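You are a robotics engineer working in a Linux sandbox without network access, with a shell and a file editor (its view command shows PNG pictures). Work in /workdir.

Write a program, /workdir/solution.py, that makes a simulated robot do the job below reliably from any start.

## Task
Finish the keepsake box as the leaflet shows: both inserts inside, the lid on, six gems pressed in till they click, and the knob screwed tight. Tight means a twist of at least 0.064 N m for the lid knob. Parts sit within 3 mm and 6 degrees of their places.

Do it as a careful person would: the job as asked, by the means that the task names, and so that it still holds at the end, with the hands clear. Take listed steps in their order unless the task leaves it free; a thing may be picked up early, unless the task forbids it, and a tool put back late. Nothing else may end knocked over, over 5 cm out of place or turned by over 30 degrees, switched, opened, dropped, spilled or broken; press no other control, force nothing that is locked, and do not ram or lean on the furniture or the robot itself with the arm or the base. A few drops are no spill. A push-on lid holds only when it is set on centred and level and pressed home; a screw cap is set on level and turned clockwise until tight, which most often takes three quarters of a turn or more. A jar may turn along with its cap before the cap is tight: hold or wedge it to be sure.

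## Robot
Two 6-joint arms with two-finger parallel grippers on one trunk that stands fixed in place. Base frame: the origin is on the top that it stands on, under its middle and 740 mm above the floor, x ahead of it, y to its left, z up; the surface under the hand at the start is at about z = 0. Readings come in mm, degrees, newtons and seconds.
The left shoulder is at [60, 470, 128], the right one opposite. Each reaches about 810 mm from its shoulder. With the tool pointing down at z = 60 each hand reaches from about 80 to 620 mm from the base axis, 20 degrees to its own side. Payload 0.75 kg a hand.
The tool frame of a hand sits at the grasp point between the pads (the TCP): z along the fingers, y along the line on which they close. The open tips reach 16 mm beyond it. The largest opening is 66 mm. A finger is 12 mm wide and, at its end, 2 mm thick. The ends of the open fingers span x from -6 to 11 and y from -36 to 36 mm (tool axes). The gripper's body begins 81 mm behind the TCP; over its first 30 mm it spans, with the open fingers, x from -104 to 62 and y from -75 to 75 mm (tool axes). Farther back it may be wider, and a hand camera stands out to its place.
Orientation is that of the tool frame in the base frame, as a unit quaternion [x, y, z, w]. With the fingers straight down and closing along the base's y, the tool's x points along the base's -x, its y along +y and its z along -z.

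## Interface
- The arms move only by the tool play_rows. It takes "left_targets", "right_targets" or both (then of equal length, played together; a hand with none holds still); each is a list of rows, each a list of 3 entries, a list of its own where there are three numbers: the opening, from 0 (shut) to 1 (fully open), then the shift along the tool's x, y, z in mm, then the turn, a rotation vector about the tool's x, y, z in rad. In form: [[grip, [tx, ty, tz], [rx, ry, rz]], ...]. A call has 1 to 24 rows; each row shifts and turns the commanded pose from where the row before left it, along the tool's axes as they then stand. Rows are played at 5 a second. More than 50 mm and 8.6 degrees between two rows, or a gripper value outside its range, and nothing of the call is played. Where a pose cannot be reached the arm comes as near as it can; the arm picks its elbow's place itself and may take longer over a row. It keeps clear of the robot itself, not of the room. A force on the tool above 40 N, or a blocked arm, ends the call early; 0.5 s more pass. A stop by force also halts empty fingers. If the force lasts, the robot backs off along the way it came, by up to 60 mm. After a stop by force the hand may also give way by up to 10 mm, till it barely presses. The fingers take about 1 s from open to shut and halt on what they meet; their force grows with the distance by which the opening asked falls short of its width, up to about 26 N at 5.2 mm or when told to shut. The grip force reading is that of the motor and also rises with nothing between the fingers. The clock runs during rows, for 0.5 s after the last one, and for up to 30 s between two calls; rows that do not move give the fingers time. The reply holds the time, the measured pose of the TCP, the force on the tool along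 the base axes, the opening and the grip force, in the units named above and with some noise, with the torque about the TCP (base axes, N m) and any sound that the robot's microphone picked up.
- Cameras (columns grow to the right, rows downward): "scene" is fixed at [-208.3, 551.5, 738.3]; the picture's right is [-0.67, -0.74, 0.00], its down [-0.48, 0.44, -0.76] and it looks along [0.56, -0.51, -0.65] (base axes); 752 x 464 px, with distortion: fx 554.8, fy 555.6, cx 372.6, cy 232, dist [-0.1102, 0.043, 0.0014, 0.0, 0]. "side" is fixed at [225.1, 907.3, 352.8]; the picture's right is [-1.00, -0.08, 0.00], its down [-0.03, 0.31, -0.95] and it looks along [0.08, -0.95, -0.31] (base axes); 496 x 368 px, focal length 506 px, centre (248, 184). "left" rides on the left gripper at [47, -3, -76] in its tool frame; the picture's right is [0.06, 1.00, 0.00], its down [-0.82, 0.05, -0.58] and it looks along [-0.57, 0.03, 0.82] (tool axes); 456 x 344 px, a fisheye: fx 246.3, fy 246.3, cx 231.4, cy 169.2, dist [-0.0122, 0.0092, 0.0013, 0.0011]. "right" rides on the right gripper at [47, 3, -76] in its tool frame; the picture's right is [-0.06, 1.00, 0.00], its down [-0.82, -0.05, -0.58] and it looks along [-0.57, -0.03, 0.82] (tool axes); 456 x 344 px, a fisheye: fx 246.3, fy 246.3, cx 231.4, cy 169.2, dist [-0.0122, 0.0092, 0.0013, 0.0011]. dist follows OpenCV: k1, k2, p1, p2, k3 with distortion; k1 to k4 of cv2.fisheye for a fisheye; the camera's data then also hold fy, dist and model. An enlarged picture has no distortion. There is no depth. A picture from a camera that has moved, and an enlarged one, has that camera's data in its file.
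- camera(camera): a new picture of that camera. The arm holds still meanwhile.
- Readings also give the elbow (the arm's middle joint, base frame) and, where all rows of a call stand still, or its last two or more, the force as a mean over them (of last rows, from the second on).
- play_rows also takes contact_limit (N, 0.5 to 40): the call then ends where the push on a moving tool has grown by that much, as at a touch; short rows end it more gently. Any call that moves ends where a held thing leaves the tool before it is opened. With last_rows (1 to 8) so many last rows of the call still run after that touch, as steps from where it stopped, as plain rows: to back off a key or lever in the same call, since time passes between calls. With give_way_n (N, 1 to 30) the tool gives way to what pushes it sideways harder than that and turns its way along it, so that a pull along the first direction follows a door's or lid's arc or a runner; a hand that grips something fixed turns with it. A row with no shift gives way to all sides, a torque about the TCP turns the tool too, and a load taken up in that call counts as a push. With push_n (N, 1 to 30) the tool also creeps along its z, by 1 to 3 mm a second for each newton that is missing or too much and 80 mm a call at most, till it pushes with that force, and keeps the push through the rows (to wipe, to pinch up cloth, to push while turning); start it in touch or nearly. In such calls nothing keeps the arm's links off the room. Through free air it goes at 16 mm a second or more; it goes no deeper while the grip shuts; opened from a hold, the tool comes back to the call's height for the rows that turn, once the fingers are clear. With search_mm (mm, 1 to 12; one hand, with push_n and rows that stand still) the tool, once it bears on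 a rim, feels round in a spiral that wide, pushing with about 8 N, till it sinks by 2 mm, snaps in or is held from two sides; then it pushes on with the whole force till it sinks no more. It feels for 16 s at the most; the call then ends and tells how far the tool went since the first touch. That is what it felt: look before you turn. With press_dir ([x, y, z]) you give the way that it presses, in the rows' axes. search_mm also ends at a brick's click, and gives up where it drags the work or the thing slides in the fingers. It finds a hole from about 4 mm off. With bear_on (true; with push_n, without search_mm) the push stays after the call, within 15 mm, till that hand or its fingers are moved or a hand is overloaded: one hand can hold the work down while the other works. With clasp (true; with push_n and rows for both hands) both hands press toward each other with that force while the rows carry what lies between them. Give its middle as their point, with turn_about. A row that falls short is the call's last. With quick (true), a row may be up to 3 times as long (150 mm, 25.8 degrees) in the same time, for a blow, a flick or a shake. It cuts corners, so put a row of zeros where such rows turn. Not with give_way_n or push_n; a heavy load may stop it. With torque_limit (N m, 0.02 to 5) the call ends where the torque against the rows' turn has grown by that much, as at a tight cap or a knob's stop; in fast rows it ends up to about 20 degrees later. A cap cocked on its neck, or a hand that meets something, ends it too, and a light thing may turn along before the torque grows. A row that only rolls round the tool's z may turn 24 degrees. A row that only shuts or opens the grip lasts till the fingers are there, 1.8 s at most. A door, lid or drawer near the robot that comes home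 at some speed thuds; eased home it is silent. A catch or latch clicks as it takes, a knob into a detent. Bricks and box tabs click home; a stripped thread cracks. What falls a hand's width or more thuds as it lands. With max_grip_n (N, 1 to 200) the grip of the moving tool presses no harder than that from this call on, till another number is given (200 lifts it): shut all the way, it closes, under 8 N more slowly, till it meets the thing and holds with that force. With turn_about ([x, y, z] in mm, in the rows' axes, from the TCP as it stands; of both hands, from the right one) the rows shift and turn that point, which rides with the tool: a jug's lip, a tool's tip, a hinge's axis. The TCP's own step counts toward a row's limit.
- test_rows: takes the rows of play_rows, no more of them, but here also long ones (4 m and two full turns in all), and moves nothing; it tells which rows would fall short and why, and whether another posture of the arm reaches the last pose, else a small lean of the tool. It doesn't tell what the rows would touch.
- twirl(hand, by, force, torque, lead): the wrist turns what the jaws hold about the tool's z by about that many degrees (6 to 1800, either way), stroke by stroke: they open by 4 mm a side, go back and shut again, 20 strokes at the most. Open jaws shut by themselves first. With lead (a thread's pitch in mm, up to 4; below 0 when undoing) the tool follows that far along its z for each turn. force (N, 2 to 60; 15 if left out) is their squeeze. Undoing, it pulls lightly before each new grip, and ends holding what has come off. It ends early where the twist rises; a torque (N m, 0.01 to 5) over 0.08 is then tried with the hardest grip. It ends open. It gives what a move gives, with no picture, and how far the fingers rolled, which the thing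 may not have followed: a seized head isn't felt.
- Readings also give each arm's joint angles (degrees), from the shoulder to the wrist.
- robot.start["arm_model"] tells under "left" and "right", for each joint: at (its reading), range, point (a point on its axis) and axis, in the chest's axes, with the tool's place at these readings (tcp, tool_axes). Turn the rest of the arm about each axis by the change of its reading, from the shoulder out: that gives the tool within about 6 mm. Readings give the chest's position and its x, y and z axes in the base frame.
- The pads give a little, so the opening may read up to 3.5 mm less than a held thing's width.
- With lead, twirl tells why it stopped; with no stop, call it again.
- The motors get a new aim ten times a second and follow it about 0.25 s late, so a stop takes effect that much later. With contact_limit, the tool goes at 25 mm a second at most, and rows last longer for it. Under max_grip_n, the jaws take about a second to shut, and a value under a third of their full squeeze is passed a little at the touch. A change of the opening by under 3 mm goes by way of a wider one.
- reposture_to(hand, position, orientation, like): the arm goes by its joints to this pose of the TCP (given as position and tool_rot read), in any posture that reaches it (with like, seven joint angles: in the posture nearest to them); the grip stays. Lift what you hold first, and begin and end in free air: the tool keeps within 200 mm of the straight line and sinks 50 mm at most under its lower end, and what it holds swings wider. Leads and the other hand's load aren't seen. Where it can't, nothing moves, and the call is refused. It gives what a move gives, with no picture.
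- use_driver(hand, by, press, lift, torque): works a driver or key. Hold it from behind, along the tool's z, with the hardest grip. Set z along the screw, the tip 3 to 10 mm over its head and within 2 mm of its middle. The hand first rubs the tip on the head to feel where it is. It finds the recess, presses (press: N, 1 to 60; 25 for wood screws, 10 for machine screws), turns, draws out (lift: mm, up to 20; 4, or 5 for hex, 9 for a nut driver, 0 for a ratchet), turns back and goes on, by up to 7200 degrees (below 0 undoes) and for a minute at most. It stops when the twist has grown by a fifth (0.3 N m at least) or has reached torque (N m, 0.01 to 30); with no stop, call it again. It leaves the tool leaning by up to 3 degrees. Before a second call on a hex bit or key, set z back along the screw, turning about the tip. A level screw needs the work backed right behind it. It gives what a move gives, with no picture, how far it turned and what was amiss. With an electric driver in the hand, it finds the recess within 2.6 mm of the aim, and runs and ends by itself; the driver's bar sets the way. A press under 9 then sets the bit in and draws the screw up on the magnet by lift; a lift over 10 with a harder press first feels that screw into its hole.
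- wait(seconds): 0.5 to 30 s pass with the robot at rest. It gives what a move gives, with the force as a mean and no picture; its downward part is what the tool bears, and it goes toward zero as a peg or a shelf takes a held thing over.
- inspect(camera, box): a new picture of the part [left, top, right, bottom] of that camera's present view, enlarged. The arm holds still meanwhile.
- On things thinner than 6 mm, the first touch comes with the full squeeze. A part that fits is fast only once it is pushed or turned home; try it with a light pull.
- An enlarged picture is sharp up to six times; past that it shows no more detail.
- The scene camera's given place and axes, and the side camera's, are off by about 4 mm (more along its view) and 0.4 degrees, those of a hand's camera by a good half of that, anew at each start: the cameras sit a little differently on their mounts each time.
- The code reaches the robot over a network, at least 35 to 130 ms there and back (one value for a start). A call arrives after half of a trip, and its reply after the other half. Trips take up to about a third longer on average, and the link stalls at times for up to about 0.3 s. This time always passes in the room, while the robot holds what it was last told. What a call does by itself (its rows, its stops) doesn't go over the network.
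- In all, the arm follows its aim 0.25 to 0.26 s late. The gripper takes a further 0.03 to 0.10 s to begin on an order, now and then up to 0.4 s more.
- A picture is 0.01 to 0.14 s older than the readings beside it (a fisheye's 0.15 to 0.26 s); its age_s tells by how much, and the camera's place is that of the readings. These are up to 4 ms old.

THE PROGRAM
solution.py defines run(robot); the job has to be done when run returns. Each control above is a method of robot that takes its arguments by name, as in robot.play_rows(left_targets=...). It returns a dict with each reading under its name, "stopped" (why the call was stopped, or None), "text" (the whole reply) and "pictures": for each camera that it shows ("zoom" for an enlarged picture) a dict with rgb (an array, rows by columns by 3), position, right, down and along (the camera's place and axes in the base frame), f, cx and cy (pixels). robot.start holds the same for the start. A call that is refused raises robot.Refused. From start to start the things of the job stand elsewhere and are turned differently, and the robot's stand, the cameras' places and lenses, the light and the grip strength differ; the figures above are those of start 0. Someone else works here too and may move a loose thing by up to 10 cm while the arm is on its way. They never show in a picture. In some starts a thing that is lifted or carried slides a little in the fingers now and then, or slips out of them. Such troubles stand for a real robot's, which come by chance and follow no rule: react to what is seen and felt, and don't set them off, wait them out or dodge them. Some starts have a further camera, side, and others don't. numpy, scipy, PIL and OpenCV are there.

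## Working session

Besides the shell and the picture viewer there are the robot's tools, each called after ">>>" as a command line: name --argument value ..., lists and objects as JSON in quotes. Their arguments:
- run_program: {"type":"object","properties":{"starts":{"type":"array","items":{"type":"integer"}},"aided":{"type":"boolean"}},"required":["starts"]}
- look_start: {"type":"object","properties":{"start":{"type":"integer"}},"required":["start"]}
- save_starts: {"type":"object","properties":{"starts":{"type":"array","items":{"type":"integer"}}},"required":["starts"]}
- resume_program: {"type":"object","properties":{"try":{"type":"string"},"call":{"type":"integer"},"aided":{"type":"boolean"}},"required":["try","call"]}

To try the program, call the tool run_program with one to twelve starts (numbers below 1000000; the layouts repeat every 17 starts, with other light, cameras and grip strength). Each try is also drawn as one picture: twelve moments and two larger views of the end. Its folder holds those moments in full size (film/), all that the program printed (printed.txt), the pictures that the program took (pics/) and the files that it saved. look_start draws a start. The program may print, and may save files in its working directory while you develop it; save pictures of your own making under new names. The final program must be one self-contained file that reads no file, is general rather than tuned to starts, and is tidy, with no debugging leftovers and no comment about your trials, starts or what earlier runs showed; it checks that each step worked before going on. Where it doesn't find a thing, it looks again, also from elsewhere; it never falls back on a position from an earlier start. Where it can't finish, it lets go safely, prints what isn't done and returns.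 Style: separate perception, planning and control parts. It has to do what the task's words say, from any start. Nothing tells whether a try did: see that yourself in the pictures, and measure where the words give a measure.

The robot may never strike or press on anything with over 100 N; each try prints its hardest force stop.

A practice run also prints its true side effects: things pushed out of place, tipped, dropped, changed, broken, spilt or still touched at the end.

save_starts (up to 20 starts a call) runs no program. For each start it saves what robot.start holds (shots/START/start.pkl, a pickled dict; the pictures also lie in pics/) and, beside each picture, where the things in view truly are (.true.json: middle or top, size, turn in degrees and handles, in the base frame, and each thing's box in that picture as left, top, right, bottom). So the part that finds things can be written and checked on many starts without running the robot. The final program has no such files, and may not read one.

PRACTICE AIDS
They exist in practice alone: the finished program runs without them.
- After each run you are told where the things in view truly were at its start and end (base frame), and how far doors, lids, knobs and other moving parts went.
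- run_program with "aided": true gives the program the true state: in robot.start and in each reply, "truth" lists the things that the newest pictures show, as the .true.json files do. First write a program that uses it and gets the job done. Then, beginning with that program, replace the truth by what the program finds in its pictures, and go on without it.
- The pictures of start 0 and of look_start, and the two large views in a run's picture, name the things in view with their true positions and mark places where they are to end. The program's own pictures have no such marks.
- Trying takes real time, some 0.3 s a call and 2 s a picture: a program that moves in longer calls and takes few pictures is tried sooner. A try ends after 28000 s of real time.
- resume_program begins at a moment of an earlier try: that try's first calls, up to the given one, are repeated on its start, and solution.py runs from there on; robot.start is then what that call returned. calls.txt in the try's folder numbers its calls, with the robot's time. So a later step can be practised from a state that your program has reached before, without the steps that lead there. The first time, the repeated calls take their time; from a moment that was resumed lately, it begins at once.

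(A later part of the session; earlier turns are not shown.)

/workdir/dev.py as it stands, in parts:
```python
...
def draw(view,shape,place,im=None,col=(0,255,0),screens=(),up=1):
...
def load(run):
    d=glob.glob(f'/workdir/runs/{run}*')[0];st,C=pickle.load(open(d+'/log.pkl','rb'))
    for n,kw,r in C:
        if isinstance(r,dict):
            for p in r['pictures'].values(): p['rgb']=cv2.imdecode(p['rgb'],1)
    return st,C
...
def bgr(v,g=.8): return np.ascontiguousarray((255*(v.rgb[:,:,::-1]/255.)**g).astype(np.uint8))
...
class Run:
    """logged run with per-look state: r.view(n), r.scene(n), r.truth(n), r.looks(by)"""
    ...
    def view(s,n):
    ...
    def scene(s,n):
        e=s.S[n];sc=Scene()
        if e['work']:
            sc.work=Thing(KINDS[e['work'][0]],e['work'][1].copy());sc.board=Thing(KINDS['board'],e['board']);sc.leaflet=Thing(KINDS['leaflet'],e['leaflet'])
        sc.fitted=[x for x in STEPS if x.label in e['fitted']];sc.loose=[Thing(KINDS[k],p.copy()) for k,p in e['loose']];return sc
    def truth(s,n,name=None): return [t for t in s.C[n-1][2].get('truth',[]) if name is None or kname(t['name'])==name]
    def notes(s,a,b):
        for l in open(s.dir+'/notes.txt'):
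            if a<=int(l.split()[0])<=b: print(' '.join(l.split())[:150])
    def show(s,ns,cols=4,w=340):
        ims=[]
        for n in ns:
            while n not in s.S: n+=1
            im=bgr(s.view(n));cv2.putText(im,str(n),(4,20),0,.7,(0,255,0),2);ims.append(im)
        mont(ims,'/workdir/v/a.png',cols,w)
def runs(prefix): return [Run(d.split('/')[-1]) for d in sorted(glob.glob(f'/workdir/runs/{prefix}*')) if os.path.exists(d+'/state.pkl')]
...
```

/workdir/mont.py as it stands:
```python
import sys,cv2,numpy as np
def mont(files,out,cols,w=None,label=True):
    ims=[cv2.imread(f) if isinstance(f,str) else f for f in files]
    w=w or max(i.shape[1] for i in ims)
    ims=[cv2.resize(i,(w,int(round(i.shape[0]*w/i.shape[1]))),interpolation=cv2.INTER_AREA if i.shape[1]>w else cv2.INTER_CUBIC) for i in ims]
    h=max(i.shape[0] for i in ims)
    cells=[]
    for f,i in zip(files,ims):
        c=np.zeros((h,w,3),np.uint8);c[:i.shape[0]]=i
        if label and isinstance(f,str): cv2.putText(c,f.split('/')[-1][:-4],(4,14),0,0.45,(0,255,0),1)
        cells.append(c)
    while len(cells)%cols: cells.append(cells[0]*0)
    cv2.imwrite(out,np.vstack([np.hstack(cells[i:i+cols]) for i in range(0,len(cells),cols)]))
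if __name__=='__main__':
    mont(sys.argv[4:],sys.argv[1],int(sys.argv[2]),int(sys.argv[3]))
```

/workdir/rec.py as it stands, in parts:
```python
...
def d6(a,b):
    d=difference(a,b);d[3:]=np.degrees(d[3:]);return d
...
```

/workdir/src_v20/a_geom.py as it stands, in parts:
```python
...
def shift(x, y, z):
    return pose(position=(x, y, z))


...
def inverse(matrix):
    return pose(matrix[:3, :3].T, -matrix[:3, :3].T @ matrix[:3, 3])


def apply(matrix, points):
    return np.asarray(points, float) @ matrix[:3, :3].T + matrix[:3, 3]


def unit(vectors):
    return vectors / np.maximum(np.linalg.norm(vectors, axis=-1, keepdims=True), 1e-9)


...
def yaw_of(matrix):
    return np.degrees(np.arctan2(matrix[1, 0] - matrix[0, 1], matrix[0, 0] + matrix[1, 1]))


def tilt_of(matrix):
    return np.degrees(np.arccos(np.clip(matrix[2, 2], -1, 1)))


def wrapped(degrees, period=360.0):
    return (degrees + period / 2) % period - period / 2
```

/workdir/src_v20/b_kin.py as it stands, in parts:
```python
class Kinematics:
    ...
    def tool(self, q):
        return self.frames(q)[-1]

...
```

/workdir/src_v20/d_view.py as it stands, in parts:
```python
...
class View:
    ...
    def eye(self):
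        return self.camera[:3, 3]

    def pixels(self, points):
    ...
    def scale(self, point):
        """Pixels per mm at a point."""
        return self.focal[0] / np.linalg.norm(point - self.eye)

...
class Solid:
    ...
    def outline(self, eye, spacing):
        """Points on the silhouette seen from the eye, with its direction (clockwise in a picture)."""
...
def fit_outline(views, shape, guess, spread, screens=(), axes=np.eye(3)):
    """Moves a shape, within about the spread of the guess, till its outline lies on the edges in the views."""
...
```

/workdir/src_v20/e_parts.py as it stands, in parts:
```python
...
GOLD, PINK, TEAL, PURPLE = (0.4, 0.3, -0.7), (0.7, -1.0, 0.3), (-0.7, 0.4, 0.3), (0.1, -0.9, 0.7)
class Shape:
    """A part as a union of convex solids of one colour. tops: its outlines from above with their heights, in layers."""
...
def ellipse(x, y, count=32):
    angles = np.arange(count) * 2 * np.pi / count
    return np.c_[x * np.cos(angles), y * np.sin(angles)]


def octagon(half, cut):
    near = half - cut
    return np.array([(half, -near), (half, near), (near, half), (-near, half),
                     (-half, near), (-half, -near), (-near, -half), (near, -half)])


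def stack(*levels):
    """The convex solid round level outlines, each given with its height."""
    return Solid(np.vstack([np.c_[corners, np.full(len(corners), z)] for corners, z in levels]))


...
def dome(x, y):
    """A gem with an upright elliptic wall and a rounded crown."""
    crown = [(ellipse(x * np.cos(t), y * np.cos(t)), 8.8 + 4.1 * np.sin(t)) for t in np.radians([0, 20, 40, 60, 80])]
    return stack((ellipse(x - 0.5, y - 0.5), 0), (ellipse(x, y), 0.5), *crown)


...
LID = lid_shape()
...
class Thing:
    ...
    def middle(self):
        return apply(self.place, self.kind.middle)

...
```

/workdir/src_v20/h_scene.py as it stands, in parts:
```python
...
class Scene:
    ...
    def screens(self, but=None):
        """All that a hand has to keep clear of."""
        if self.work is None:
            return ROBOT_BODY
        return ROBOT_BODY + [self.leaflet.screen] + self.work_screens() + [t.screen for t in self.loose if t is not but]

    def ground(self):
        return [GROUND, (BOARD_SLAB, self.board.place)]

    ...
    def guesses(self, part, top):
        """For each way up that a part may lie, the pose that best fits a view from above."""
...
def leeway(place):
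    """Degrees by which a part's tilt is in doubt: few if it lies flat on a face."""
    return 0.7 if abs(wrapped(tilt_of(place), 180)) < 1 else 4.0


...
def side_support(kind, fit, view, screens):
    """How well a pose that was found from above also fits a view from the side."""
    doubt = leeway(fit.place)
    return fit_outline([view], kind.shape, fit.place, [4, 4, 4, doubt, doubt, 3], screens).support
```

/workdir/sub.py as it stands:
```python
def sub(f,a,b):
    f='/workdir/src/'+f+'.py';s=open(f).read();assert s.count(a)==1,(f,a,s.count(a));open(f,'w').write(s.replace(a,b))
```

View /workdir/v/a.png

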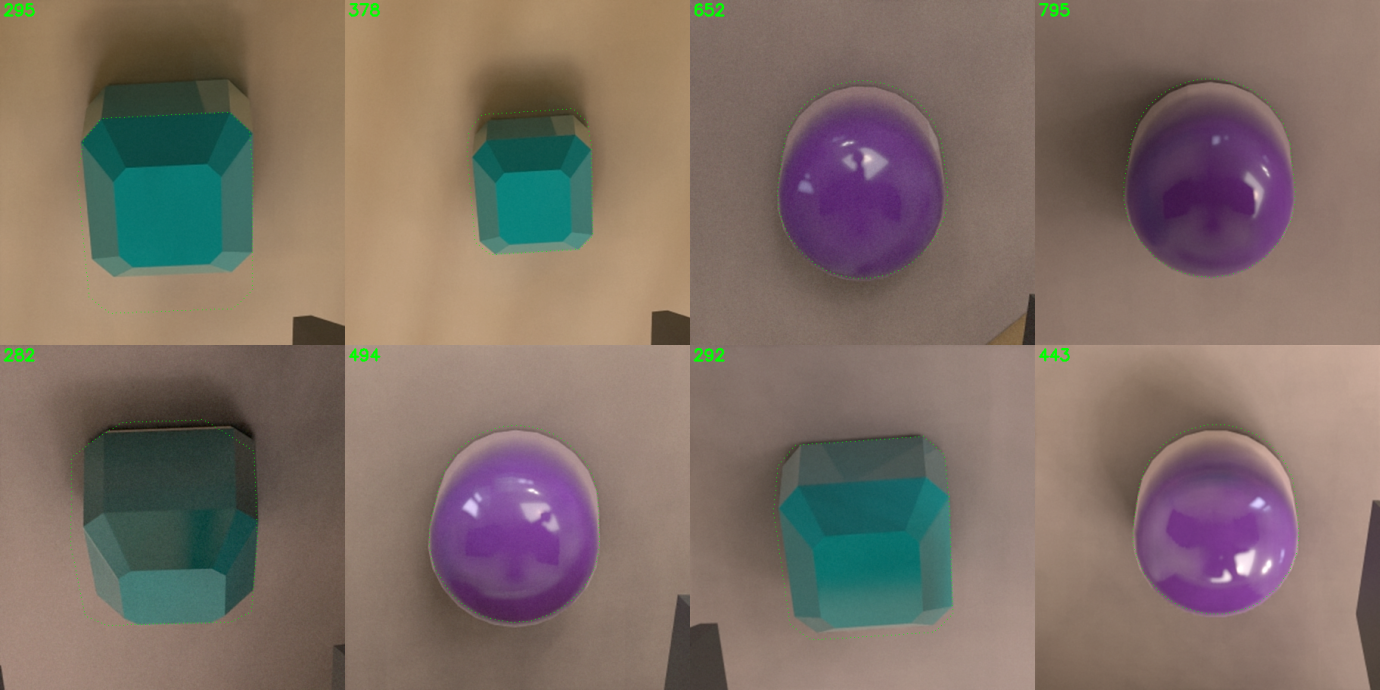

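```bash
cd /workdir && cat t50.py; python3 t50.py 020 | cut -c1-260; python3 - <<'E'
from dev import *
r=Run('020_start90');r.notes(268,282);print(r.truth(282,'square gem'))
print([(t['name'],t['size']) for t in r.truth(5)+r.truth(282)])
E
```

```text
from dev import *
import collections
D=collections.defaultdict(list)
for r in runs('019'):
    L=[l.replace('[',' ').replace(']',' ').split() for l in open(r.dir+'/notes.txt')]
    for i,w in enumerate(L):
        if w[1]=='PLAN':
            lies=L[i-1];z,tilt=float(lies[4]),float(lies[5]);F=[x for x in L[i:i+9] if x[1]=='fit'][:2]
            if tilt>3 or len(F)<2: continue
            name=' '.join(F[0][2:-9]);k=KINDS[name];n=int(F[0][0]);T=min(r.truth(n,name),key=lambda t:np.linalg.norm(np.array(t['centre'][:2])-[float(lies[2]),float(lies[3])]))
            nominal=(8 if T['foot_top_z'][0]>4 else 0)+k.middle[2]
            H=[x for x in L[i:i+12] if x[1]=='hold'][:1]
            D[name].append((z-nominal,float(F[0][-4]),float(F[1][-4]),z-nominal+float(F[0][-4])+float(F[1][-4]),float(H[0][4]) if H else 0))
for k,v in D.items(): v=np.array(v);print('%-15s'%k,len(v),'examine,fit1,fit2,total,hold: mean',v.mean(0),'sd',v.std(0),'total',np.sort(v[:,3]).round())
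ring insert     8 examine,fit1,fit2,total,hold: mean [ 2.86  1.28  0.1   4.24 -0.17] sd [2.02 2.2  0.52 0.87 1.1 ] total [3. 3. 4. 4. 4. 5. 5. 5.]
earring insert  7 examine,fit1,fit2,total,hold: mean [ 1.02  0.16  0.03  1.21 -0.71] sd [0.64 0.34 0.1  0.56 1.17] total [0. 1. 1. 1. 1. 2. 2.]
lid             8 examine,fit1,fit2,total,hold: mean [ 1.29  0.25 -0.02  1.53 -0.84] sd [0.53 0.43 0.25 0.67 0.92] total [1. 1. 1. 1. 2. 2. 2. 2.]
oval gem        22 examine,fit1,fit2,total,hold: mean [-0.52  0.43  1.11  1.02 -1.41] sd [1.35 1.42 1.2  1.31 1.78] total [-1. -1. -0. -0. -0.  0.  0.  0.  0.  0.  1.  1.  1.  1.  2.  2.  2.  2.  2.  3.  3.  5.]
square gem      20 examine,fit1,fit2,total,hold: mean [-1.37  0.42  0.8  -0.16  1.19] sd [0.79 0.8  0.39 0.77 1.09] total [-2. -1. -1. -1. -1. -1. -1. -0. -0. -0. -0. -0.  0.  0.  0.  0.  1.  1.  1.  1.]
round gem       22 examine,fit1,fit2,total,hold: mean [-0.63 -1.14 -0.23 -2.   -0.4 ] sd [0.77 1.61 1.74 2.08 1.9 ] total [-7. -5. -5. -4. -4. -4. -3. -3. -2. -2. -2. -2. -2. -1. -1. -0. -0. -0.  0.  0.  1.  1.]
knob            11 examine,fit1,fit2,total,hold: mean [-0.34  0.07  0.2  -0.08 -0.89] sd [0.48 1.05 1.33 0.73 0.96] total [-2. -1. -1. -0. -0.  0.  0.  0.  0.  1.  1.]
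270 side left [0.8 0.82 0.79]
274 side left [0.8 0.82 0.79]
274 lies [436.48 3.4 14.5 ] 179.91 30.46
274 PLAN the left square gem right 90 141 False 31.18 [278.45 43.78 18.01] 105.00
279 fit square gem 0.35 0.27 181 [-1.91 -2.79 -0. 0.16 -0.14 0.53]
281 poised 2 1.69 [-0.05 0.2 -0.24]
282 fit square gem 0.21 0.18 476 [ 1.39 -1.15 -0. 0.03 0.24 -1.25]
282 SETBACK the left square gem the square gem isn't where it was
[{'name': 'square gem', 'centre': [131.0, -57.0, 6.0], 'size': [16.0, 16.0, 13.0], 'yaw': -3.0, 'tilt': 0, 'foot_top_z': [0.0, 13.0]}, {'name': 'square gem', 'centre': [432.0, 8.0, 14.0], 'size': [16.0, 16.0, 13.0], 'yaw': 10.0, 'tilt': 0, 'foot_top_z': [8.0, 21.0]}]Traceback (most recent call last):
  File "<stdin>", line 3, in <module>
KeyError: 'size'
```

```bash
cd /workdir && cat > t60.py <<'E'
from dev import *
import collections
# apparent height error of things whose height is known, per run and arm
for r in runs(sys.argv[1]):
    D=collections.defaultdict(list)
    ns=sorted(r.S)
    for i,n in enumerate(ns[:-1]):
        e=r.S[n]
        if e['by']=='pick' and not e['load'] and r.S[ns[i-1]]['by']=='pick':
            v=r.view(n);sc=r.scene(ns[i+1]);ld=r.S[ns[i+1]]['load']
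            sc=r.scene(n);part=min(sc.loose,key=lambda t:np.linalg.norm(t.middle-v.tool[:3,3]))
            if tilt_of(part.place)>3 or part.place[2,3]>20: continue
            T=min(r.truth(n,part.kind.name),key=lambda t:np.linalg.norm(np.array(t['centre'][:2])-part.middle[:2]),default=None)
            if not T or T['tilt']>1: continue
            g=fit_outline([v],part.shape,part.place,[2,2,4,.7,.7,2])
            if g.support>.4: D[e['side'][0]+' '+part.kind.name[:3]].append(g.place[2,3]-T['foot_top_z'][0])
        if e['by'] in('see_work','reach_onto') and e['work'][0]=='lid':
            D[e['side'][0]+' LID'].append(r.S[ns[i+1]]['work'][1][2,3]-42)
    print(r.name[-3:],' | '.join('%s %.1f'%(k,np.median(v)) for k,v in sorted(D.items())))
E
python3 t60.py 020 & python3 t60.py 019 > /tmp/a1.txt; wait; cat /tmp/a1.txt
```

```text
101 l LID 0.0 | l kno -3.8 | l ova -1.5 | l rin 1.2 | l rou -2.2 | l squ -2.2 | r LID 0.4 | r ear 0.5 | r kno -1.2 | r rou -0.8
t85 l LID 1.7 | l kno 0.4 | l lid 1.7 | l ova 0.7 | l rin 3.9 | l rou -1.5 | l squ -5.7 | r LID 0.1 | r ear -1.1 | r kno -3.6 | r ova -1.2 | r rou -2.6 | r squ -3.0
t86 l LID 0.0 | l kno -3.2 | l lid -0.1 | l ova -1.1 | l rin 4.0 | l rou -1.6 | l squ -2.7 | r LID -1.1 | r ova -0.4 | r rou -3.1 | r squ -3.7
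t87 l LID -0.9 | l ear -2.3 | l kno -3.7 | l lid -1.3 | l ova -1.7 | l rin 3.9 | l rou -4.4 | r LID -1.8 | r ova -2.3 | r rou -3.4 | r squ -4.8
t90 l LID 0.7 | l lid 1.2 | l ova -1.6 | l rin 1.6 | l rou -1.0 | l squ -1.8 | r LID -0.1 | r kno -4.0 | r ova -1.6 | r rou -6.5 | r squ -3.0
t92 l LID 2.1 | l kno -3.9 | l lid -0.9 | l ova -0.3 | l rin 1.4 | l rou -2.6 | l squ -2.1 | r LID 1.9 | r kno -2.3 | r rou 0.6 | r squ -1.7
t96 l LID 0.4 | l lid -0.3 | l rin 3.9 | l rou -0.5 | l squ -1.0 | r LID -0.7 | r ear -0.6 | r kno -4.0 | r ova -2.2 | r rou -2.3 | r squ -3.5
t97 l LID -0.0 | l kno -3.6 | l lid 1.0 | l ova -0.1 | l rin 1.4 | l rou -3.3 | l squ -3.9 | r LID 0.7 | r kno -2.1 | r ova 0.7 | r rou -1.2 | r squ -1.7
t98 l LID 0.7 | l kno -1.0 | l lid 0.6 | l ova 0.3 | l rin 2.0 | l rou -0.8 | l squ -0.7 | r LID 1.7 | r kno -2.2 | r ova -0.1 | r rou -0.3 | r squ -0.4
t99 l LID 1.7 | l kno 0.5 | l lid 0.5 | l ova 1.1 | l rin 5.5 | l rou -2.8 | l squ 0.6 | r LID 0.7 | r ear 0.0 | r kno -4.5 | r ova -0.5 | r rou -1.5 | r squ -2.0
t68 l LID 3.2 | l lid 2.2 | l ova 0.3 | l rin 5.3 | l squ 1.4 | r LID 2.2 | r ear 1.1 | r rou -2.7 | r squ -5.0
t69 l LID 2.0 | l kno -0.5 | l lid 2.5 | l ova 0.3 | l rin 3.1 | l rou -3.4 | l squ 0.6 | r LID 0.8 | r ova -1.0 | r rou -0.4
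t71 l LID 0.0 | l kno 0.2 | l lid 0.9 | l ova -0.2 | l rin 2.8 | l rou 0.4 | l squ -0.1 | r LID 0.8 | r ear 0.4 | r kno -1.8 | r ova -0.5 | r rou -2.6 | r squ -0.4
t74 l LID 0.0 | l kno 0.5 | l lid 0.9 | l ova 0.8 | l rin 6.2 | l rou -2.8 | l squ -6.3 | r LID 1.0 | r ear 1.4 | r kno 0.4 | r ova 2.3 | r rou -2.4 | r squ -0.3
t76 l LID 2.1 | l ear 2.0 | l kno 0.1 | l lid 2.2 | l ova 0.7 | l rin 4.3 | l rou 0.8 | l squ 0.2 | r LID 2.1 | r kno -0.1 | r ova 0.5 | r rou 0.7 | r squ -7.4
t77 l LID 0.6 | l lid 1.6 | l ova -2.4 | l rin 4.0 | l rou -1.2 | l squ -1.8 | r LID 0.6 | r ear 0.5 | r kno 0.8 | r ova 0.7 | r rou -0.4 | r squ -0.9
t79 l LID 1.4 | l lid 1.1 | l rin 4.8 | l rou -2.7 | l squ -4.8 | r LID 1.8 | r ear 1.4 | r ova 0.2 | r rou -0.8 | r squ -3.3
t83 l LID 2.1 | l kno 0.5 | l lid 0.4 | l ova 3.1 | l rin 3.8 | l rou -0.4 | l squ 0.4 | r LID 1.3 | r ear 1.4 | r ova -0.3 | r rou -5.1
```

```bash
cd /workdir && rm -f v/a.png; python3 - <<'E'
from dev import *
r=Run('020_start90');r.notes(258,270)
ns=[n for n in r.S if 258<n<275];print(ns,[r.S[n]['by'] for n in ns]);r.show(ns,4,340)
E
grep -h "examine\| side " runs/020*/notes.txt | grep -v "insert\|lid" | sed 's/  */ /g' | cut -d' ' -f2- | cut -d']' -f1 | awk '/examine/{printf "\n%s",$0;next}{printf " %s",$0}' | awk '{if (gsub(/side/,"side")>1) print}' | cut -c1-200
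```

```text
258 poised 2 0.71 [-0. 0.06 -0.03]
259 fit oval gem 0.74 0.61 55 [-0.13 -0. -0.02 -0. 1.53 -0.03]
259 hold [ 2.27 0.18 -0.08 0.19 6.54 0.32] 14.40
259 fit lid 0.90 0.87 407 [-0.09 -0.22 -0.05 0.09 -0.18 -0.1 ]
259 poised 0 0.59 [-0.09 1.77 0. ]
261 entry [ 0.55 -0.33 -1.31 -0.24 1.72 0.15]
262 REPLY right snap None []
262 down [ 0.64 0.16 1.04 -0.24 1.72 0.15]
266 examine square gem right [0.43 0.43 0.41] [ 0.11 179.91 95.36]
270 side left [0.8 0.82 0.79]
[259, 266, 270, 274] ['see_work', 'examine', 'examine', 'examine']
examine square gem right [0.85 0.84 0.56 side right [1.64 1.64 1.28 side right [2.51 2.25 1.82
examine square gem right [0.33 0.4 0.63 side right [1.16 0.78 1.08 side right [1.99 1.29 1.55
examine square gem right [0.43 0.43 0.41 side left [0.8 0.82 0.79 side left [0.8 0.82 0.79
examine square gem left [0.85 0.84 0.58 side left [1.18 1.29 1.22 side left [2.14 1.72 1.74
examine oval gem right [0.84 0.84 0.35 side right [1.34 1.43 0.62 side right [1.94 2.19 1.08
examine oval gem right [0.6 0.64 0.42 side right [1.37 1.31 0.84 side right [2.05 1.86 1.19
examine round gem right [0.59 0.56 0.47 side right [1.34 1.21 1.02 side right [2.15 1.92 1.57
examine square gem right [0.91 0.91 0.72 side right [1.68 1.72 1.24 side right [2.49 2.1 1.52
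```

View /workdir/v/a.png

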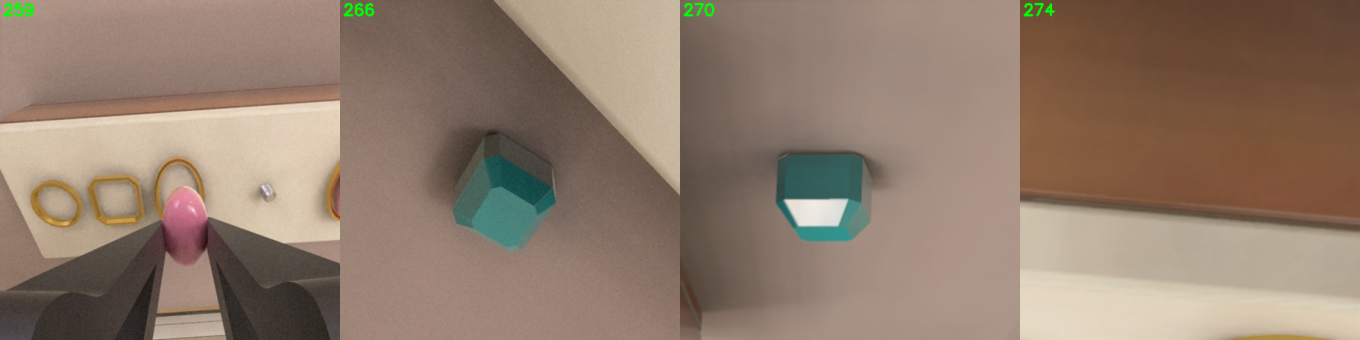

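```bash
cd /workdir && cat > mkset.py <<'E'
from dev import *
# data set of small parts' examine / pick / hold views
out=[]
for r in runs('019')+runs('020'):
    ns=sorted(r.S);L=[l.replace('[',' ').replace(']',' ').split() for l in open(r.dir+'/notes.txt')]
    for w in L:
        if w[1]=='examine' and (w[3]=='gem' or w[2]=='knob'):
            n=int(w[0]);name=' '.join(w[2:4]) if w[3]=='gem' else 'knob';i=ns.index(n);sides=[];picks=[];j=i+1
            while j<len(ns) and r.S[ns[j]]['by']=='examine': sides.append(ns[j]);j+=1
            while j<len(ns) and r.S[ns[j]]['by'] in('pick','see_work'): picks.append(ns[j]);j+=1
            sc=r.scene(n);v=r.view(n);c=[t for t in sc.loose if t.kind.name==name]
            part=min(c,key=lambda t:np.linalg.norm(v.pixels(t.middle)-v.size/2))
            T=min(r.truth(n,name),key=lambda t:np.linalg.norm(np.array(t['centre'][:2])-part.middle[:2]),default=None)
            if T: out.append(dict(run=r.name,n=n,name=name,k=sc.loose.index(part),sides=sides,picks=picks,T=T))
pickle.dump(out,open('set.pkl','wb'));print(len(out),[(k,sum(o['name']==k for o in out)) for k in('square gem','oval gem','round gem','knob')])
E
python3 mkset.py
cat > t61.py <<'E'
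from dev import *
import dev
RUNS={}
def R(n):
    if n not in RUNS: RUNS.clear();RUNS[n]=Run(n)
    return RUNS[n]
def capped(v,p,cap):
    s=cap/v.scale(p)
    if s<1:
        size=np.rint(v.size*s).astype(int);k=size/v.size
        v.rgb=cv2.resize(v.rgb,tuple(size.tolist()),interpolation=cv2.INTER_AREA);v.size=size;v.focal=v.focal*k;v.centre=(v.centre+.5)*k-.5
    return v
def go(name,cap):
    rows=[]
    for o in pickle.load(open('set.pkl','rb')):
        if o['name']!=name: continue
        r=R(o['run']);sc=r.scene(o['n']);part=sc.loose[o['k']];T=o['T'];top=capped(r.view(o['n']),part.middle,cap)
        try: fits=sc.guesses(part,top)
        except Setback: continue
        right=0 if T['tilt']<55 else 1 if T['tilt']>125 else 2;s=np.array([f.support for f in fits]);scr=sc.screens(part)+sc.ground()[1:]
        sd=np.array([side_support(part.kind,f,capped(r.view(o['sides'][0]),part.middle,cap),scr) for f in fits]) if o['sides'] else 0*s
        mg=lambda x:x[right]-np.delete(x,right).max()
        yaw=wrapped(yaw_of(fits[right].place)-T['yaw'],90) if right==0 and name[0] in 'so' else 0
        rows.append((s[right],mg(s),mg(s+sd),abs(yaw),o['run'][-2:]+':%d'%o['n']))
    A=np.array([x[:4] for x in rows])
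    print(name,cap,len(A),'support',np.percentile(A[:,0],[0,10,50]),'top margin',np.percentile(A[:,1],[0,10,50]),'both',np.percentile(A[:,2],[0,10,25,50]),'yaw',np.percentile(A[:,3],[90,100]),[x[4] for x in rows if x[2]<.02],flush=True)
if __name__=='__main__':
    for cap in map(float,sys.argv[2:]): go(sys.argv[1],cap)
E
export OMP_NUM_THREADS=1 OPENBLAS_NUM_THREADS=1; time (python3 t61.py 'square gem' 99 6 & python3 t61.py 'square gem' 4.5 3.5; wait)
```

```text
231 [('square gem', 66), ('oval gem', 67), ('round gem', 62), ('knob', 36)]
square gem 4.5 66 support [0.37 0.47 0.78] top margin [-0.16 -0.07  0.04] both [-0.29  0.13  0.23  0.33] yaw [0.97 4.2 ] ['76:270', '77:298', '92:367', '98:326']
square gem 99.0 66 support [0.33 0.43 0.76] top margin [-0.32 -0.14  0.02] both [-0.14  0.03  0.21  0.34] yaw [0.91 1.4 ] ['76:270', '77:339', '79:328', '85:269', '90:266', '92:367', '98:326']
square gem 3.5 66 support [0.39 0.5  0.78] top margin [-0.22 -0.11  0.06] both [-0.67  0.09  0.19  0.32] yaw [ 1.63 12.49] ['76:270', '77:298', '92:367', '97:401', '98:326']
square gem 6.0 66 support [0.34 0.49 0.78] top margin [-0.18 -0.06  0.02] both [-0.29  0.06  0.25  0.37] yaw [0.95 2.12] ['69:403', '77:298', '92:367', '98:326']
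real	1m10.583s
user	2m5.699s
sys	0m0.757s
```

```bash
cd /workdir && export OMP_NUM_THREADS=1 OPENBLAS_NUM_THREADS=1; python3 - <<'E'
from sub import sub
sub('e_parts','''def lid_shape():''','''class SquareGem(Shape):
    """Seen along its axis, its walls mirror what is round them, and the end that faces the eye stands out."""

    def __init__(self, colour):
        foot, shoulder, table = (octagon(8, 1.9), 0), (octagon(8, 1.9), 8.8), (octagon(5.1, 1.4), 13)
        super().__init__([stack(foot, shoulder, table)], colour)
        self.ends = stack(foot, (foot[0], 0.1)), stack(shoulder, table)

    def contours(self, eye, spacing):
        end = [(*self.ends[int(eye[2] > 0)].outline(eye, spacing), self.colour)]
        return super().contours(eye, spacing) + end * int(abs(unit(eye)[2]) > 0.75)


def lid_shape():''')
sub('e_parts','''SQUARE = Shape([stack((octagon(8, 1.9), 0), (octagon(8, 1.9), 8.8), (octagon(5.1, 1.4), 13))], TEAL)''','SQUARE = SquareGem(TEAL)')
E
time (python3 t61.py 'square gem' 99 6 & python3 t61.py 'square gem' 4.5 ; wait); rm -f v/a.png; python3 - <<'E'
from dev import *
S=pickle.load(open('set.pkl','rb'));ims=[]
for tag in ('76:270','77:298','92:367','98:326','69:403'):
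    o=[o for o in S if o['run'][-2:]+':%d'%o['n']==tag][0];r=Run(o['run']);print(tag,o['T']['tilt'])
    for n in (o['n'],o['sides'][0]): im=bgr(r.view(n));cv2.putText(im,tag,(4,25),0,.9,(0,255,0),2);ims.append(im)
mont(ims[::2]+ims[1::2],'v/a.png',5,270)
E
```

```text
square gem 4.5 66 support [0.58 0.8  0.87] top margin [-0.01  0.    0.01] both [-0.3   0.01  0.16  0.33] yaw [0.94 1.33] ['69:335', '76:270', '77:279', '77:298', '77:339', '85:269', '86:340', '90:345', '92:367', '96:350', '97:401', '98:326']
square gem 99.0 66 support [0.56 0.77 0.85] top margin [-0.01  0.    0.  ] both [-0.3  -0.01  0.18  0.35] yaw [0.89 1.33] ['69:335', '76:270', '77:279', '77:298', '79:328', '83:315', '85:269', '86:340', '90:345', '90:383', '92:367', '96:350', '97:401', '98:326']
square gem 6.0 66 support [0.55 0.79 0.86] top margin [-0.01 -0.    0.  ] both [-0.3   0.    0.21  0.37] yaw [0.92 1.38] ['69:335', '77:279', '77:298', '85:269', '90:345', '92:367', '97:401', '98:326']
76:270 0
77:298 0
real	1m21.855s
user	1m56.213s
sys	0m0.819s
Traceback (most recent call last):
  File "<stdin>", line 5, in <module>
IndexError: list index out of range
```

View /workdir/v/a.png

```text
The path /workdir/v/a.png does not exist. Please provide a valid path.
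```

```bash
cd /workdir && export OMP_NUM_THREADS=1; rm -f v/a.png; python3 - <<'E'
from t61 import *
S=pickle.load(open('set.pkl','rb'));ims=[]
for tag in ('69:335','76:270','77:279','77:298','85:269','90:345','92:367','97:401','98:326','86:340','96:350'):
    o=[o for o in S if o['run'][-2:]+':%d'%o['n']==tag][0];r=Run(o['run'])
    if not o['sides']: print(tag,'no side');continue
    sc=r.scene(o['n']);part=sc.loose[o['k']];fits=sc.guesses(part,capped(r.view(o['n']),part.middle,6));scr=sc.screens(part)+sc.ground()[1:]
    v=r.view(o['sides'][0]);F=[fit_outline([v],part.shape,f.place,[4,4,4,.7,.7,3],scr) for f in fits]
    print(tag,o['T']['tilt'],np.array([f.support for f in fits]),np.array([f.support for f in F]),d6(F[0].place,fits[0].place)[:3],v.scale(part.middle).round(1))
    im=draw(v,part.shape,F[0].place,bgr(v));cv2.putText(im,tag,(4,25),0,.9,(0,255,0),2);ims.append(im)
mont(ims,'v/a.png',4,340)
E
```

```text
69:335 no side
76:270 0 [0.87 0.87 0.7 ] [0.34 0.42 0.34] [ 1.2  -0.    0.33] 7.4
77:279 no side
77:298 no side
85:269 0 [0.91 0.91 0.57] [0.77 0.8  0.71] [ 2.87  4.01 -2.91] 7.4
90:345 no side
92:367 0 [0.91 0.9  0.57] [0.86 0.6  0.65] [ 9.28 -3.69  2.5 ] 7.4
97:401 no side
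98:326 0 [0.94 0.94 0.76] [0.75 0.8  0.56] [-4.77  2.82 -1.72] 7.4
86:340 no side
96:350 no side
```

View /workdir/v/a.png

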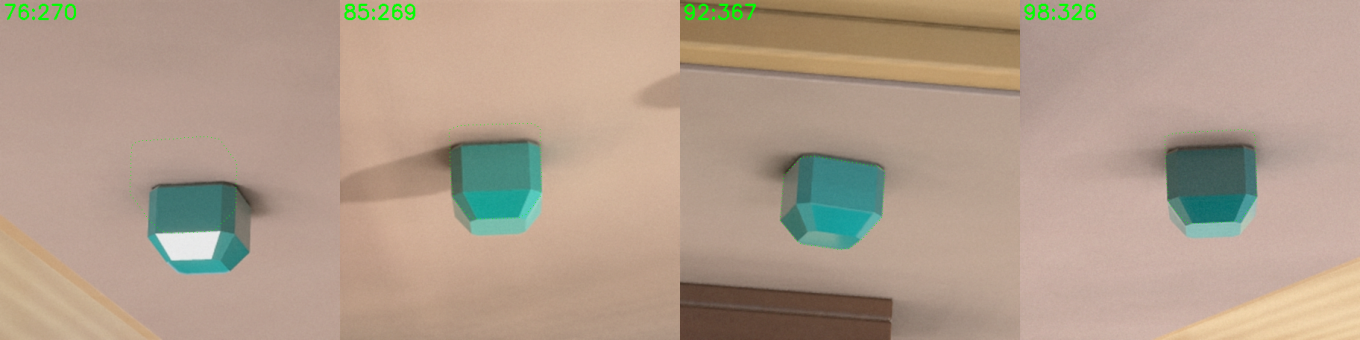

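```bash
cd /workdir && export OMP_NUM_THREADS=1; cat > t62.py <<'E'
from t61 import *
def multi(kind,fit,view,scr):
    d=leeway(fit.place)
    return max(fit_outline([view],kind.shape,shift(*(view.camera[:3,:2]@o))@fit.place,[3,3,3,d,d,3],scr).support for o in [(0,0),*ellipse(5,5,4)])
for name in sys.argv[1:]:
  rows=[]
  for o in pickle.load(open('set.pkl','rb')):
    if o['name']!=name or not o['sides']: continue
    r=R(o['run']);sc=r.scene(o['n']);part=sc.loose[o['k']];T=o['T']
    try: fits=sc.guesses(part,capped(r.view(o['n']),part.middle,6))
    except Setback: continue
    right=0 if T['tilt']<55 else 1 if T['tilt']>125 else 2;scr=sc.screens(part)+sc.ground()[1:];mg=lambda x:x[right]-np.delete(x,right).max()
    s=np.array([f.support for f in fits])
    for n in o['sides']:
        v=r.view(n);w=capped(r.view(n),part.middle,5);d=apply(inverse(fits[right].place),v.eye);ang=abs(wrapped(np.degrees(np.arctan2(d[1],d[0])),90 if name[0]=='s' else 180))
        rows.append((ang,mg(s),*[mg(s+np.array([F(part.kind,f,x,scr) for f in fits])) for F,x in ((side_support,v),(multi,v),(multi,w))]))
  A=np.array(rows);print(name,len(A),'top',np.percentile(A[:,1],[0,10,50]));
  for k in (2,3,4): print('  ',k,np.percentile(A[:,k],[0,3,10,25,50]))
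  if name[0]!='r':
    for lo,hi in ((0,10),(10,20),(20,30),(30,45),(45,70),(70,91)):
        B=A[(A[:,0]>=lo)&(A[:,0]<hi)]
        if len(B): print('  angle',lo,len(B),np.percentile(B[:,3],[0,25,50]))
E
time (python3 t62.py 'square gem' 'round gem' >/tmp/a1.txt & python3 t62.py 'oval gem'; wait; cat /tmp/a1.txt)
```

```text
oval gem 65 top [-0.28 -0.02  0.01]
   2 [-0.33 -0.26  0.11  0.22  0.3 ]
   3 [-0.33 -0.26  0.11  0.22  0.3 ]
   4 [-0.34 -0.28  0.02  0.14  0.23]
  angle 0 3 [0.17 0.21 0.25]
  angle 10 1 [0.11 0.11 0.11]
  angle 20 1 [0.12 0.12 0.12]
  angle 30 3 [-0.02  0.05  0.13]
  angle 45 29 [0.06 0.22 0.31]
  angle 70 28 [-0.33  0.25  0.33]
square gem 69 top [-0.01 -0.    0.  ]
   2 [-0.08 -0.05  0.05  0.25  0.37]
   3 [-0.02  0.04  0.09  0.2   0.35]
   4 [0.01 0.04 0.09 0.2  0.27]
  angle 0 12 [0.01 0.1  0.13]
  angle 10 14 [0.06 0.15 0.25]
  angle 20 21 [-0.02  0.36  0.43]
  angle 30 22 [0.09 0.23 0.31]
round gem 62 top [-0.05 -0.01  0.03]
   2 [0.12 0.13 0.16 0.2  0.24]
   3 [0.13 0.15 0.17 0.2  0.25]
   4 [0.04 0.07 0.1  0.12 0.17]
real	2m20.844s
user	3m20.450s
sys	0m0.842s
```

```bash
cd /workdir && export OMP_NUM_THREADS=1; rm -f v/a.png; cat > t63.py <<'E'
from t61 import *
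ims=[]
for o in pickle.load(open('set.pkl','rb')):
    if o['name']!='oval gem' or not o['sides']: continue
    r=R(o['run']);sc=r.scene(o['n']);part=sc.loose[o['k']];T=o['T']
    try: fits=sc.guesses(part,capped(r.view(o['n']),part.middle,6))
    except Setback: continue
    right=0 if T['tilt']<55 else 1 if T['tilt']>125 else 2;scr=sc.screens(part)+sc.ground()[1:];mg=lambda x:x[right]-np.delete(x,right).max()
    s=np.array([f.support for f in fits]);v=r.view(o['sides'][0]);F=[fit_outline([v],part.shape,f.place,[4,4,4,*[leeway(f.place)]*2,3],scr) for f in fits];sd=np.array([f.support for f in F])
    if mg(s+sd)<.06:
        print(o['run'],o['n'],T['tilt'],s,sd,[tilt_of(f.place).round() for f in fits])
        ims+=[draw(r.view(o['n']),part.shape,fits[right].place,bgr(r.view(o['n']))),draw(v,part.shape,F[right].place,bgr(v))]
mont(ims[::2]+ims[1::2],'v/a.png',len(ims)//2,270)
E
python3 t63.py
```

```text
019_start68 266 0 [0.15 0.18 0.42] [0.17 0.15 0.15] [np.float64(0.0), np.float64(180.0), np.float64(95.0)]
019_start68 309 0 [0.17 0.17 0.45] [0.07 0.09 0.12] [np.float64(0.0), np.float64(180.0), np.float64(92.0)]
019_start68 353 0 [0.17 0.17 0.45] [0.07 0.1  0.12] [np.float64(0.0), np.float64(180.0), np.float64(93.0)]
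```

View /workdir/v/a.png

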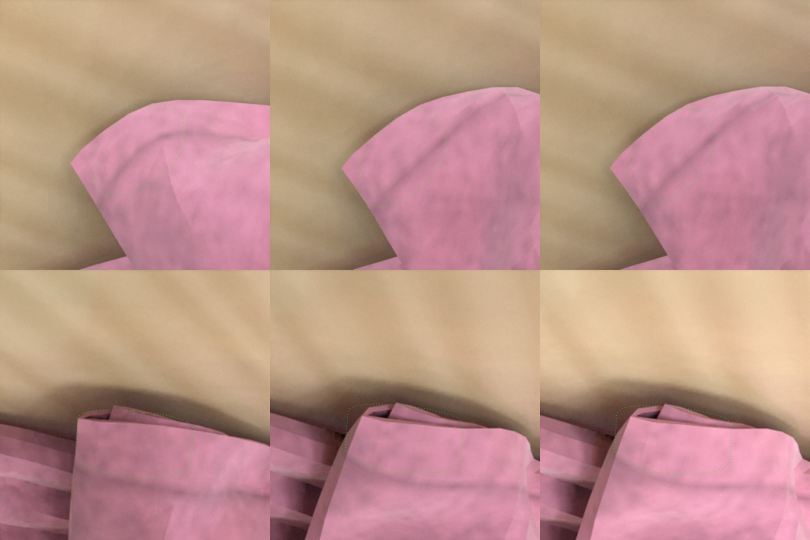

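```bash
cd /workdir && export OMP_NUM_THREADS=1; cat > t64.py <<'E'
from t61 import *
def shapes(name,d):
    if name=='round gem': return Shape([dome(7.5-d,7.5-d)],PURPLE)
    if name=='oval gem': return Shape([dome(13.5-d,8-d)],PINK)
    if name=='knob':
        L=lambda *p:stack(*[(ellipse(r-d,r-d),z) for r,z in p])
        return Shape([L((7.9, 0), (6.4, 11.6)), L((7, 11.6), (11.8, 18), (11.8, 25), (9, 29))], GOLD)
    s=SquareGem(TEAL);f,sh,t=(octagon(8-d,1.9),0),(octagon(8-d,1.9),8.8),(octagon(5.1-d,1.4),13);s.solids=[stack(f,sh,t)];s.ends=stack(f,(f[0],.1)),stack(sh,t);return s
for name in sys.argv[1:]:
    rows=[];tops=[]
    for o in pickle.load(open('set.pkl','rb')):
        if o['name']!=name or len(o['picks'])<2 or not o['run'].startswith('020'): continue
        r=R(o['run']);n=o['picks'][1];part=r.scene(n).loose[o['k']]
        if abs(tilt_of(part.place)-o['T']['tilt'])>20: continue
        rows.append([fit_outline([capped(r.view(n),part.middle,cap)],shapes(name,d),part.place,[1.5,1.5,.03,*[leeway(part.place)]*2,2]).support for cap in (99,7.5) for d in (0,.15,.3)])
        sc=r.scene(o['n']);tops.append(max(f.support for f in sc.guesses(sc.loose[o['k']],capped(r.view(o['n']),part.middle,7.5))))
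    A=np.array(rows);print(name,len(A),'min',A.min(0),'10%',np.percentile(A,10,axis=0),'med',np.median(A,0),'top',np.sort(tops)[:4])
E
time (python3 t64.py 'square gem' 'knob' >/tmp/a1.txt & python3 t64.py 'oval gem' 'round gem'; wait; cat /tmp/a1.txt)
```

```text
oval gem 36 min [0.44 0.37 0.36 0.49 0.42 0.35] 10% [0.53 0.48 0.41 0.55 0.54 0.5 ] med [0.63 0.56 0.5  0.7  0.64 0.58] top [0.54 0.55 0.62 0.62]
round gem 37 min [0.33 0.37 0.3  0.36 0.46 0.48] 10% [0.36 0.41 0.42 0.42 0.51 0.53] med [0.43 0.48 0.48 0.5  0.55 0.56] top [0.5  0.51 0.51 0.53]
square gem 38 min [0.31 0.39 0.44 0.33 0.41 0.49] 10% [0.34 0.43 0.46 0.39 0.45 0.51] med [0.43 0.59 0.61 0.46 0.7  0.68] top [0.57 0.64 0.77 0.77]
knob 16 min [0.39 0.4  0.39 0.45 0.47 0.45] 10% [0.4  0.42 0.4  0.47 0.49 0.47] med [0.44 0.45 0.46 0.5  0.52 0.54] top [0.48 0.56 0.56 0.57]
real	0m39.200s
user	1m16.153s
sys	0m0.817s
```

```bash
cd /workdir && python3 - <<'E'
from dev import *
def around(run,key,a,b,k=0):
    r=Run(run);n=[int(l.split()[0]) for l in open(r.dir+'/notes.txt') if key in l][k];print('==',run);r.notes(n-a,n+b);return r
r=around('020_start97',"doesn't click",34,0)
for l in open(r.dir+'/notes.txt'):
    if 205<int(l.split()[0])<300 and any(k in l for k in('tip press','REPLY','SEATED','SETBACK')): print(' '.join(l.split())[:120])
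r=around('020_start99',"isn't in its seat",24,0)
r=Run('020_start90');print([(t['centre']) for n in sorted(r.S)[-1:] for t in r.truth(n) if 'gem' in t['name']])
E
```

```text
== 020_start97
157 poised 1 0.84 [0.14 0.13 0.19]
159 lowered [-0.85 -0.18 0.6 0.1 0.18 0.24]
160 gripped 14.40 16.00
162 fit oval gem 0.47 0.35 125 [ 1.95 0.35 -0.02 0. 0.19 -0.97]
162 hold [-2.89 0.36 0.61 0.08 -0.01 1.21] 14.40
164 fit oval gem 0.83 0.65 56 [ 0.05 0.16 0. 0.16 0.89 -0.89]
164 hold [-2.94 0.52 0.61 -0.08 0.88 2.1 ] 14.40
164 fit lid 0.89 0.86 401 [ 0.4 -0.29 -0.39 0.72 -0.12 0.01]
165 poised 1 0.87 [ 0.19 -0.13 -0.09]
166 fit oval gem 0.95 0.84 48 [-0.08 0. -0. 0.03 0.39 -0.18]
166 hold [-2.87 0.52 0.61 -0.1 1.27 2.28] 14.40
166 fit lid 0.88 0.84 343 [ 0.37 -0.18 -0.34 -0. -0.26 0.04]
168 poised 2 0.34 [-0.08 0.16 0.14]
170 entry [ 0.14 -0.3 -0.18 -0.14 0.19 0.2 ]
174 down [ 1.12 0.44 -0.8 0.43 0.42 0.33]
180 tie [0.84 0.89] [-0.88 0.19 -0.22] [0.77 0.25 0.01]
180 seated oval gem [0.34 0.33 0.27 0.28 0.25 0.3 0.26] 104 [ 1.44 1.03 2.99 -0.19 -0.15 0.12] [0.86 0.78]
180 SEATED? the left oval gem True [320.0, 129.0, 67.0] 6 62.00
182 fit lid 0.81 0.72 399 [ 0.56 0.36 -0.47 0.42 0.07 0.01]
183 poised 1 0.98 [ 0.17 -0.24 -0.15]
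186 pressed 6 [318.59 125.47 88.12]
187 pressed 12 [318.49 125.46 87.93]
188 pressed 20 [318.39 125.46 87.73]
189 pressed 28 [318.69 125.36 87.73]
190 tip press [-1.46 -2.55 2.81 -0.3 -0.13 -0.37] 0
191 SETBACK the left oval gem the gem doesn't click
221 SEATED? the left oval gem True [317.0, 128.0, 66.0] 15 62.00
231 tip press [ 0.41 -1.17 3.85 -0.58 -0.07 0.17] 0
232 SETBACK the left oval gem the gem doesn't click
260 SEATED? the left oval gem True [318.0, 125.0, 65.0] 0 91.00
266 REPLY left snap None []
266 tip press [ 0.42 -0.61 1.58 -0.14 0.06 -0.06] 1
== 020_start99
286 lowered [ 0.83 -0.34 -1.48 0.21 -0.04 -0.07]
287 gripped 14.70 16.00
289 fit oval gem 0.61 0.55 130 [ 0.83 -0.3 -0.02 -0.04 -0.14 -0.58]
289 hold [ 0.01 -0.02 -1.48 0.24 -0.12 0.5 ] 14.70
292 fit oval gem 0.84 0.69 60 [-0.1 0.01 -0. 0.03 -1.03 0.02]
292 hold [-0.09 -0.03 -1.48 0.25 0.92 0.5 ] 14.70
292 fit lid 0.87 0.82 409 [-0.35 -0.15 1.96 -0.38 0.17 -0.15]
293 poised 1 0.82 [-0.04 0.25 -0.09]
294 fit oval gem 0.83 0.64 53 [-0.01 0.01 -0. 0.03 0.15 -0.18]
294 hold [-0.1 -0.04 -1.48 0.29 0.76 0.68] 14.70
294 fit lid 0.88 0.85 353 [-0.19 0.07 0.21 -0.02 0.29 -0.02]
295 poised 1 0.75 [-0.01 -0.03 -0.14]
298 entry [-0.33 -0.57 -2.97 0.33 0.35 -0.13]
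302 down [ 0.56 -1.87 0.46 0.1 0.12 -0.13]
309 tie [0.87 0.88] [ 0.28 -0.01 2.54] [ 1.83 -1.22 1.89]
309 seated oval gem [0.57 0.66 0.68 0.71 0.8 0.53 0.7 ] 149 [ 1.04 0.47 4.16 -0.37 -0.15 1.18] [1. 1.]
309 SEATED? the right oval gem False [370.0, 4.0, 65.0] 10 86.00
309 SETBACK the right oval gem the oval gem isn't in its seat
[[367.0, 21.0, 64.0], [367.0, -51.0, 64.0], [366.0, -77.0, 64.0], [367.0, 47.0, 64.0], [368.0, 72.0, 64.0], [366.0, -102.0, 64.0], [320.0, -223.0, 14.0], [265.0, -278.0, 14.0]]
```

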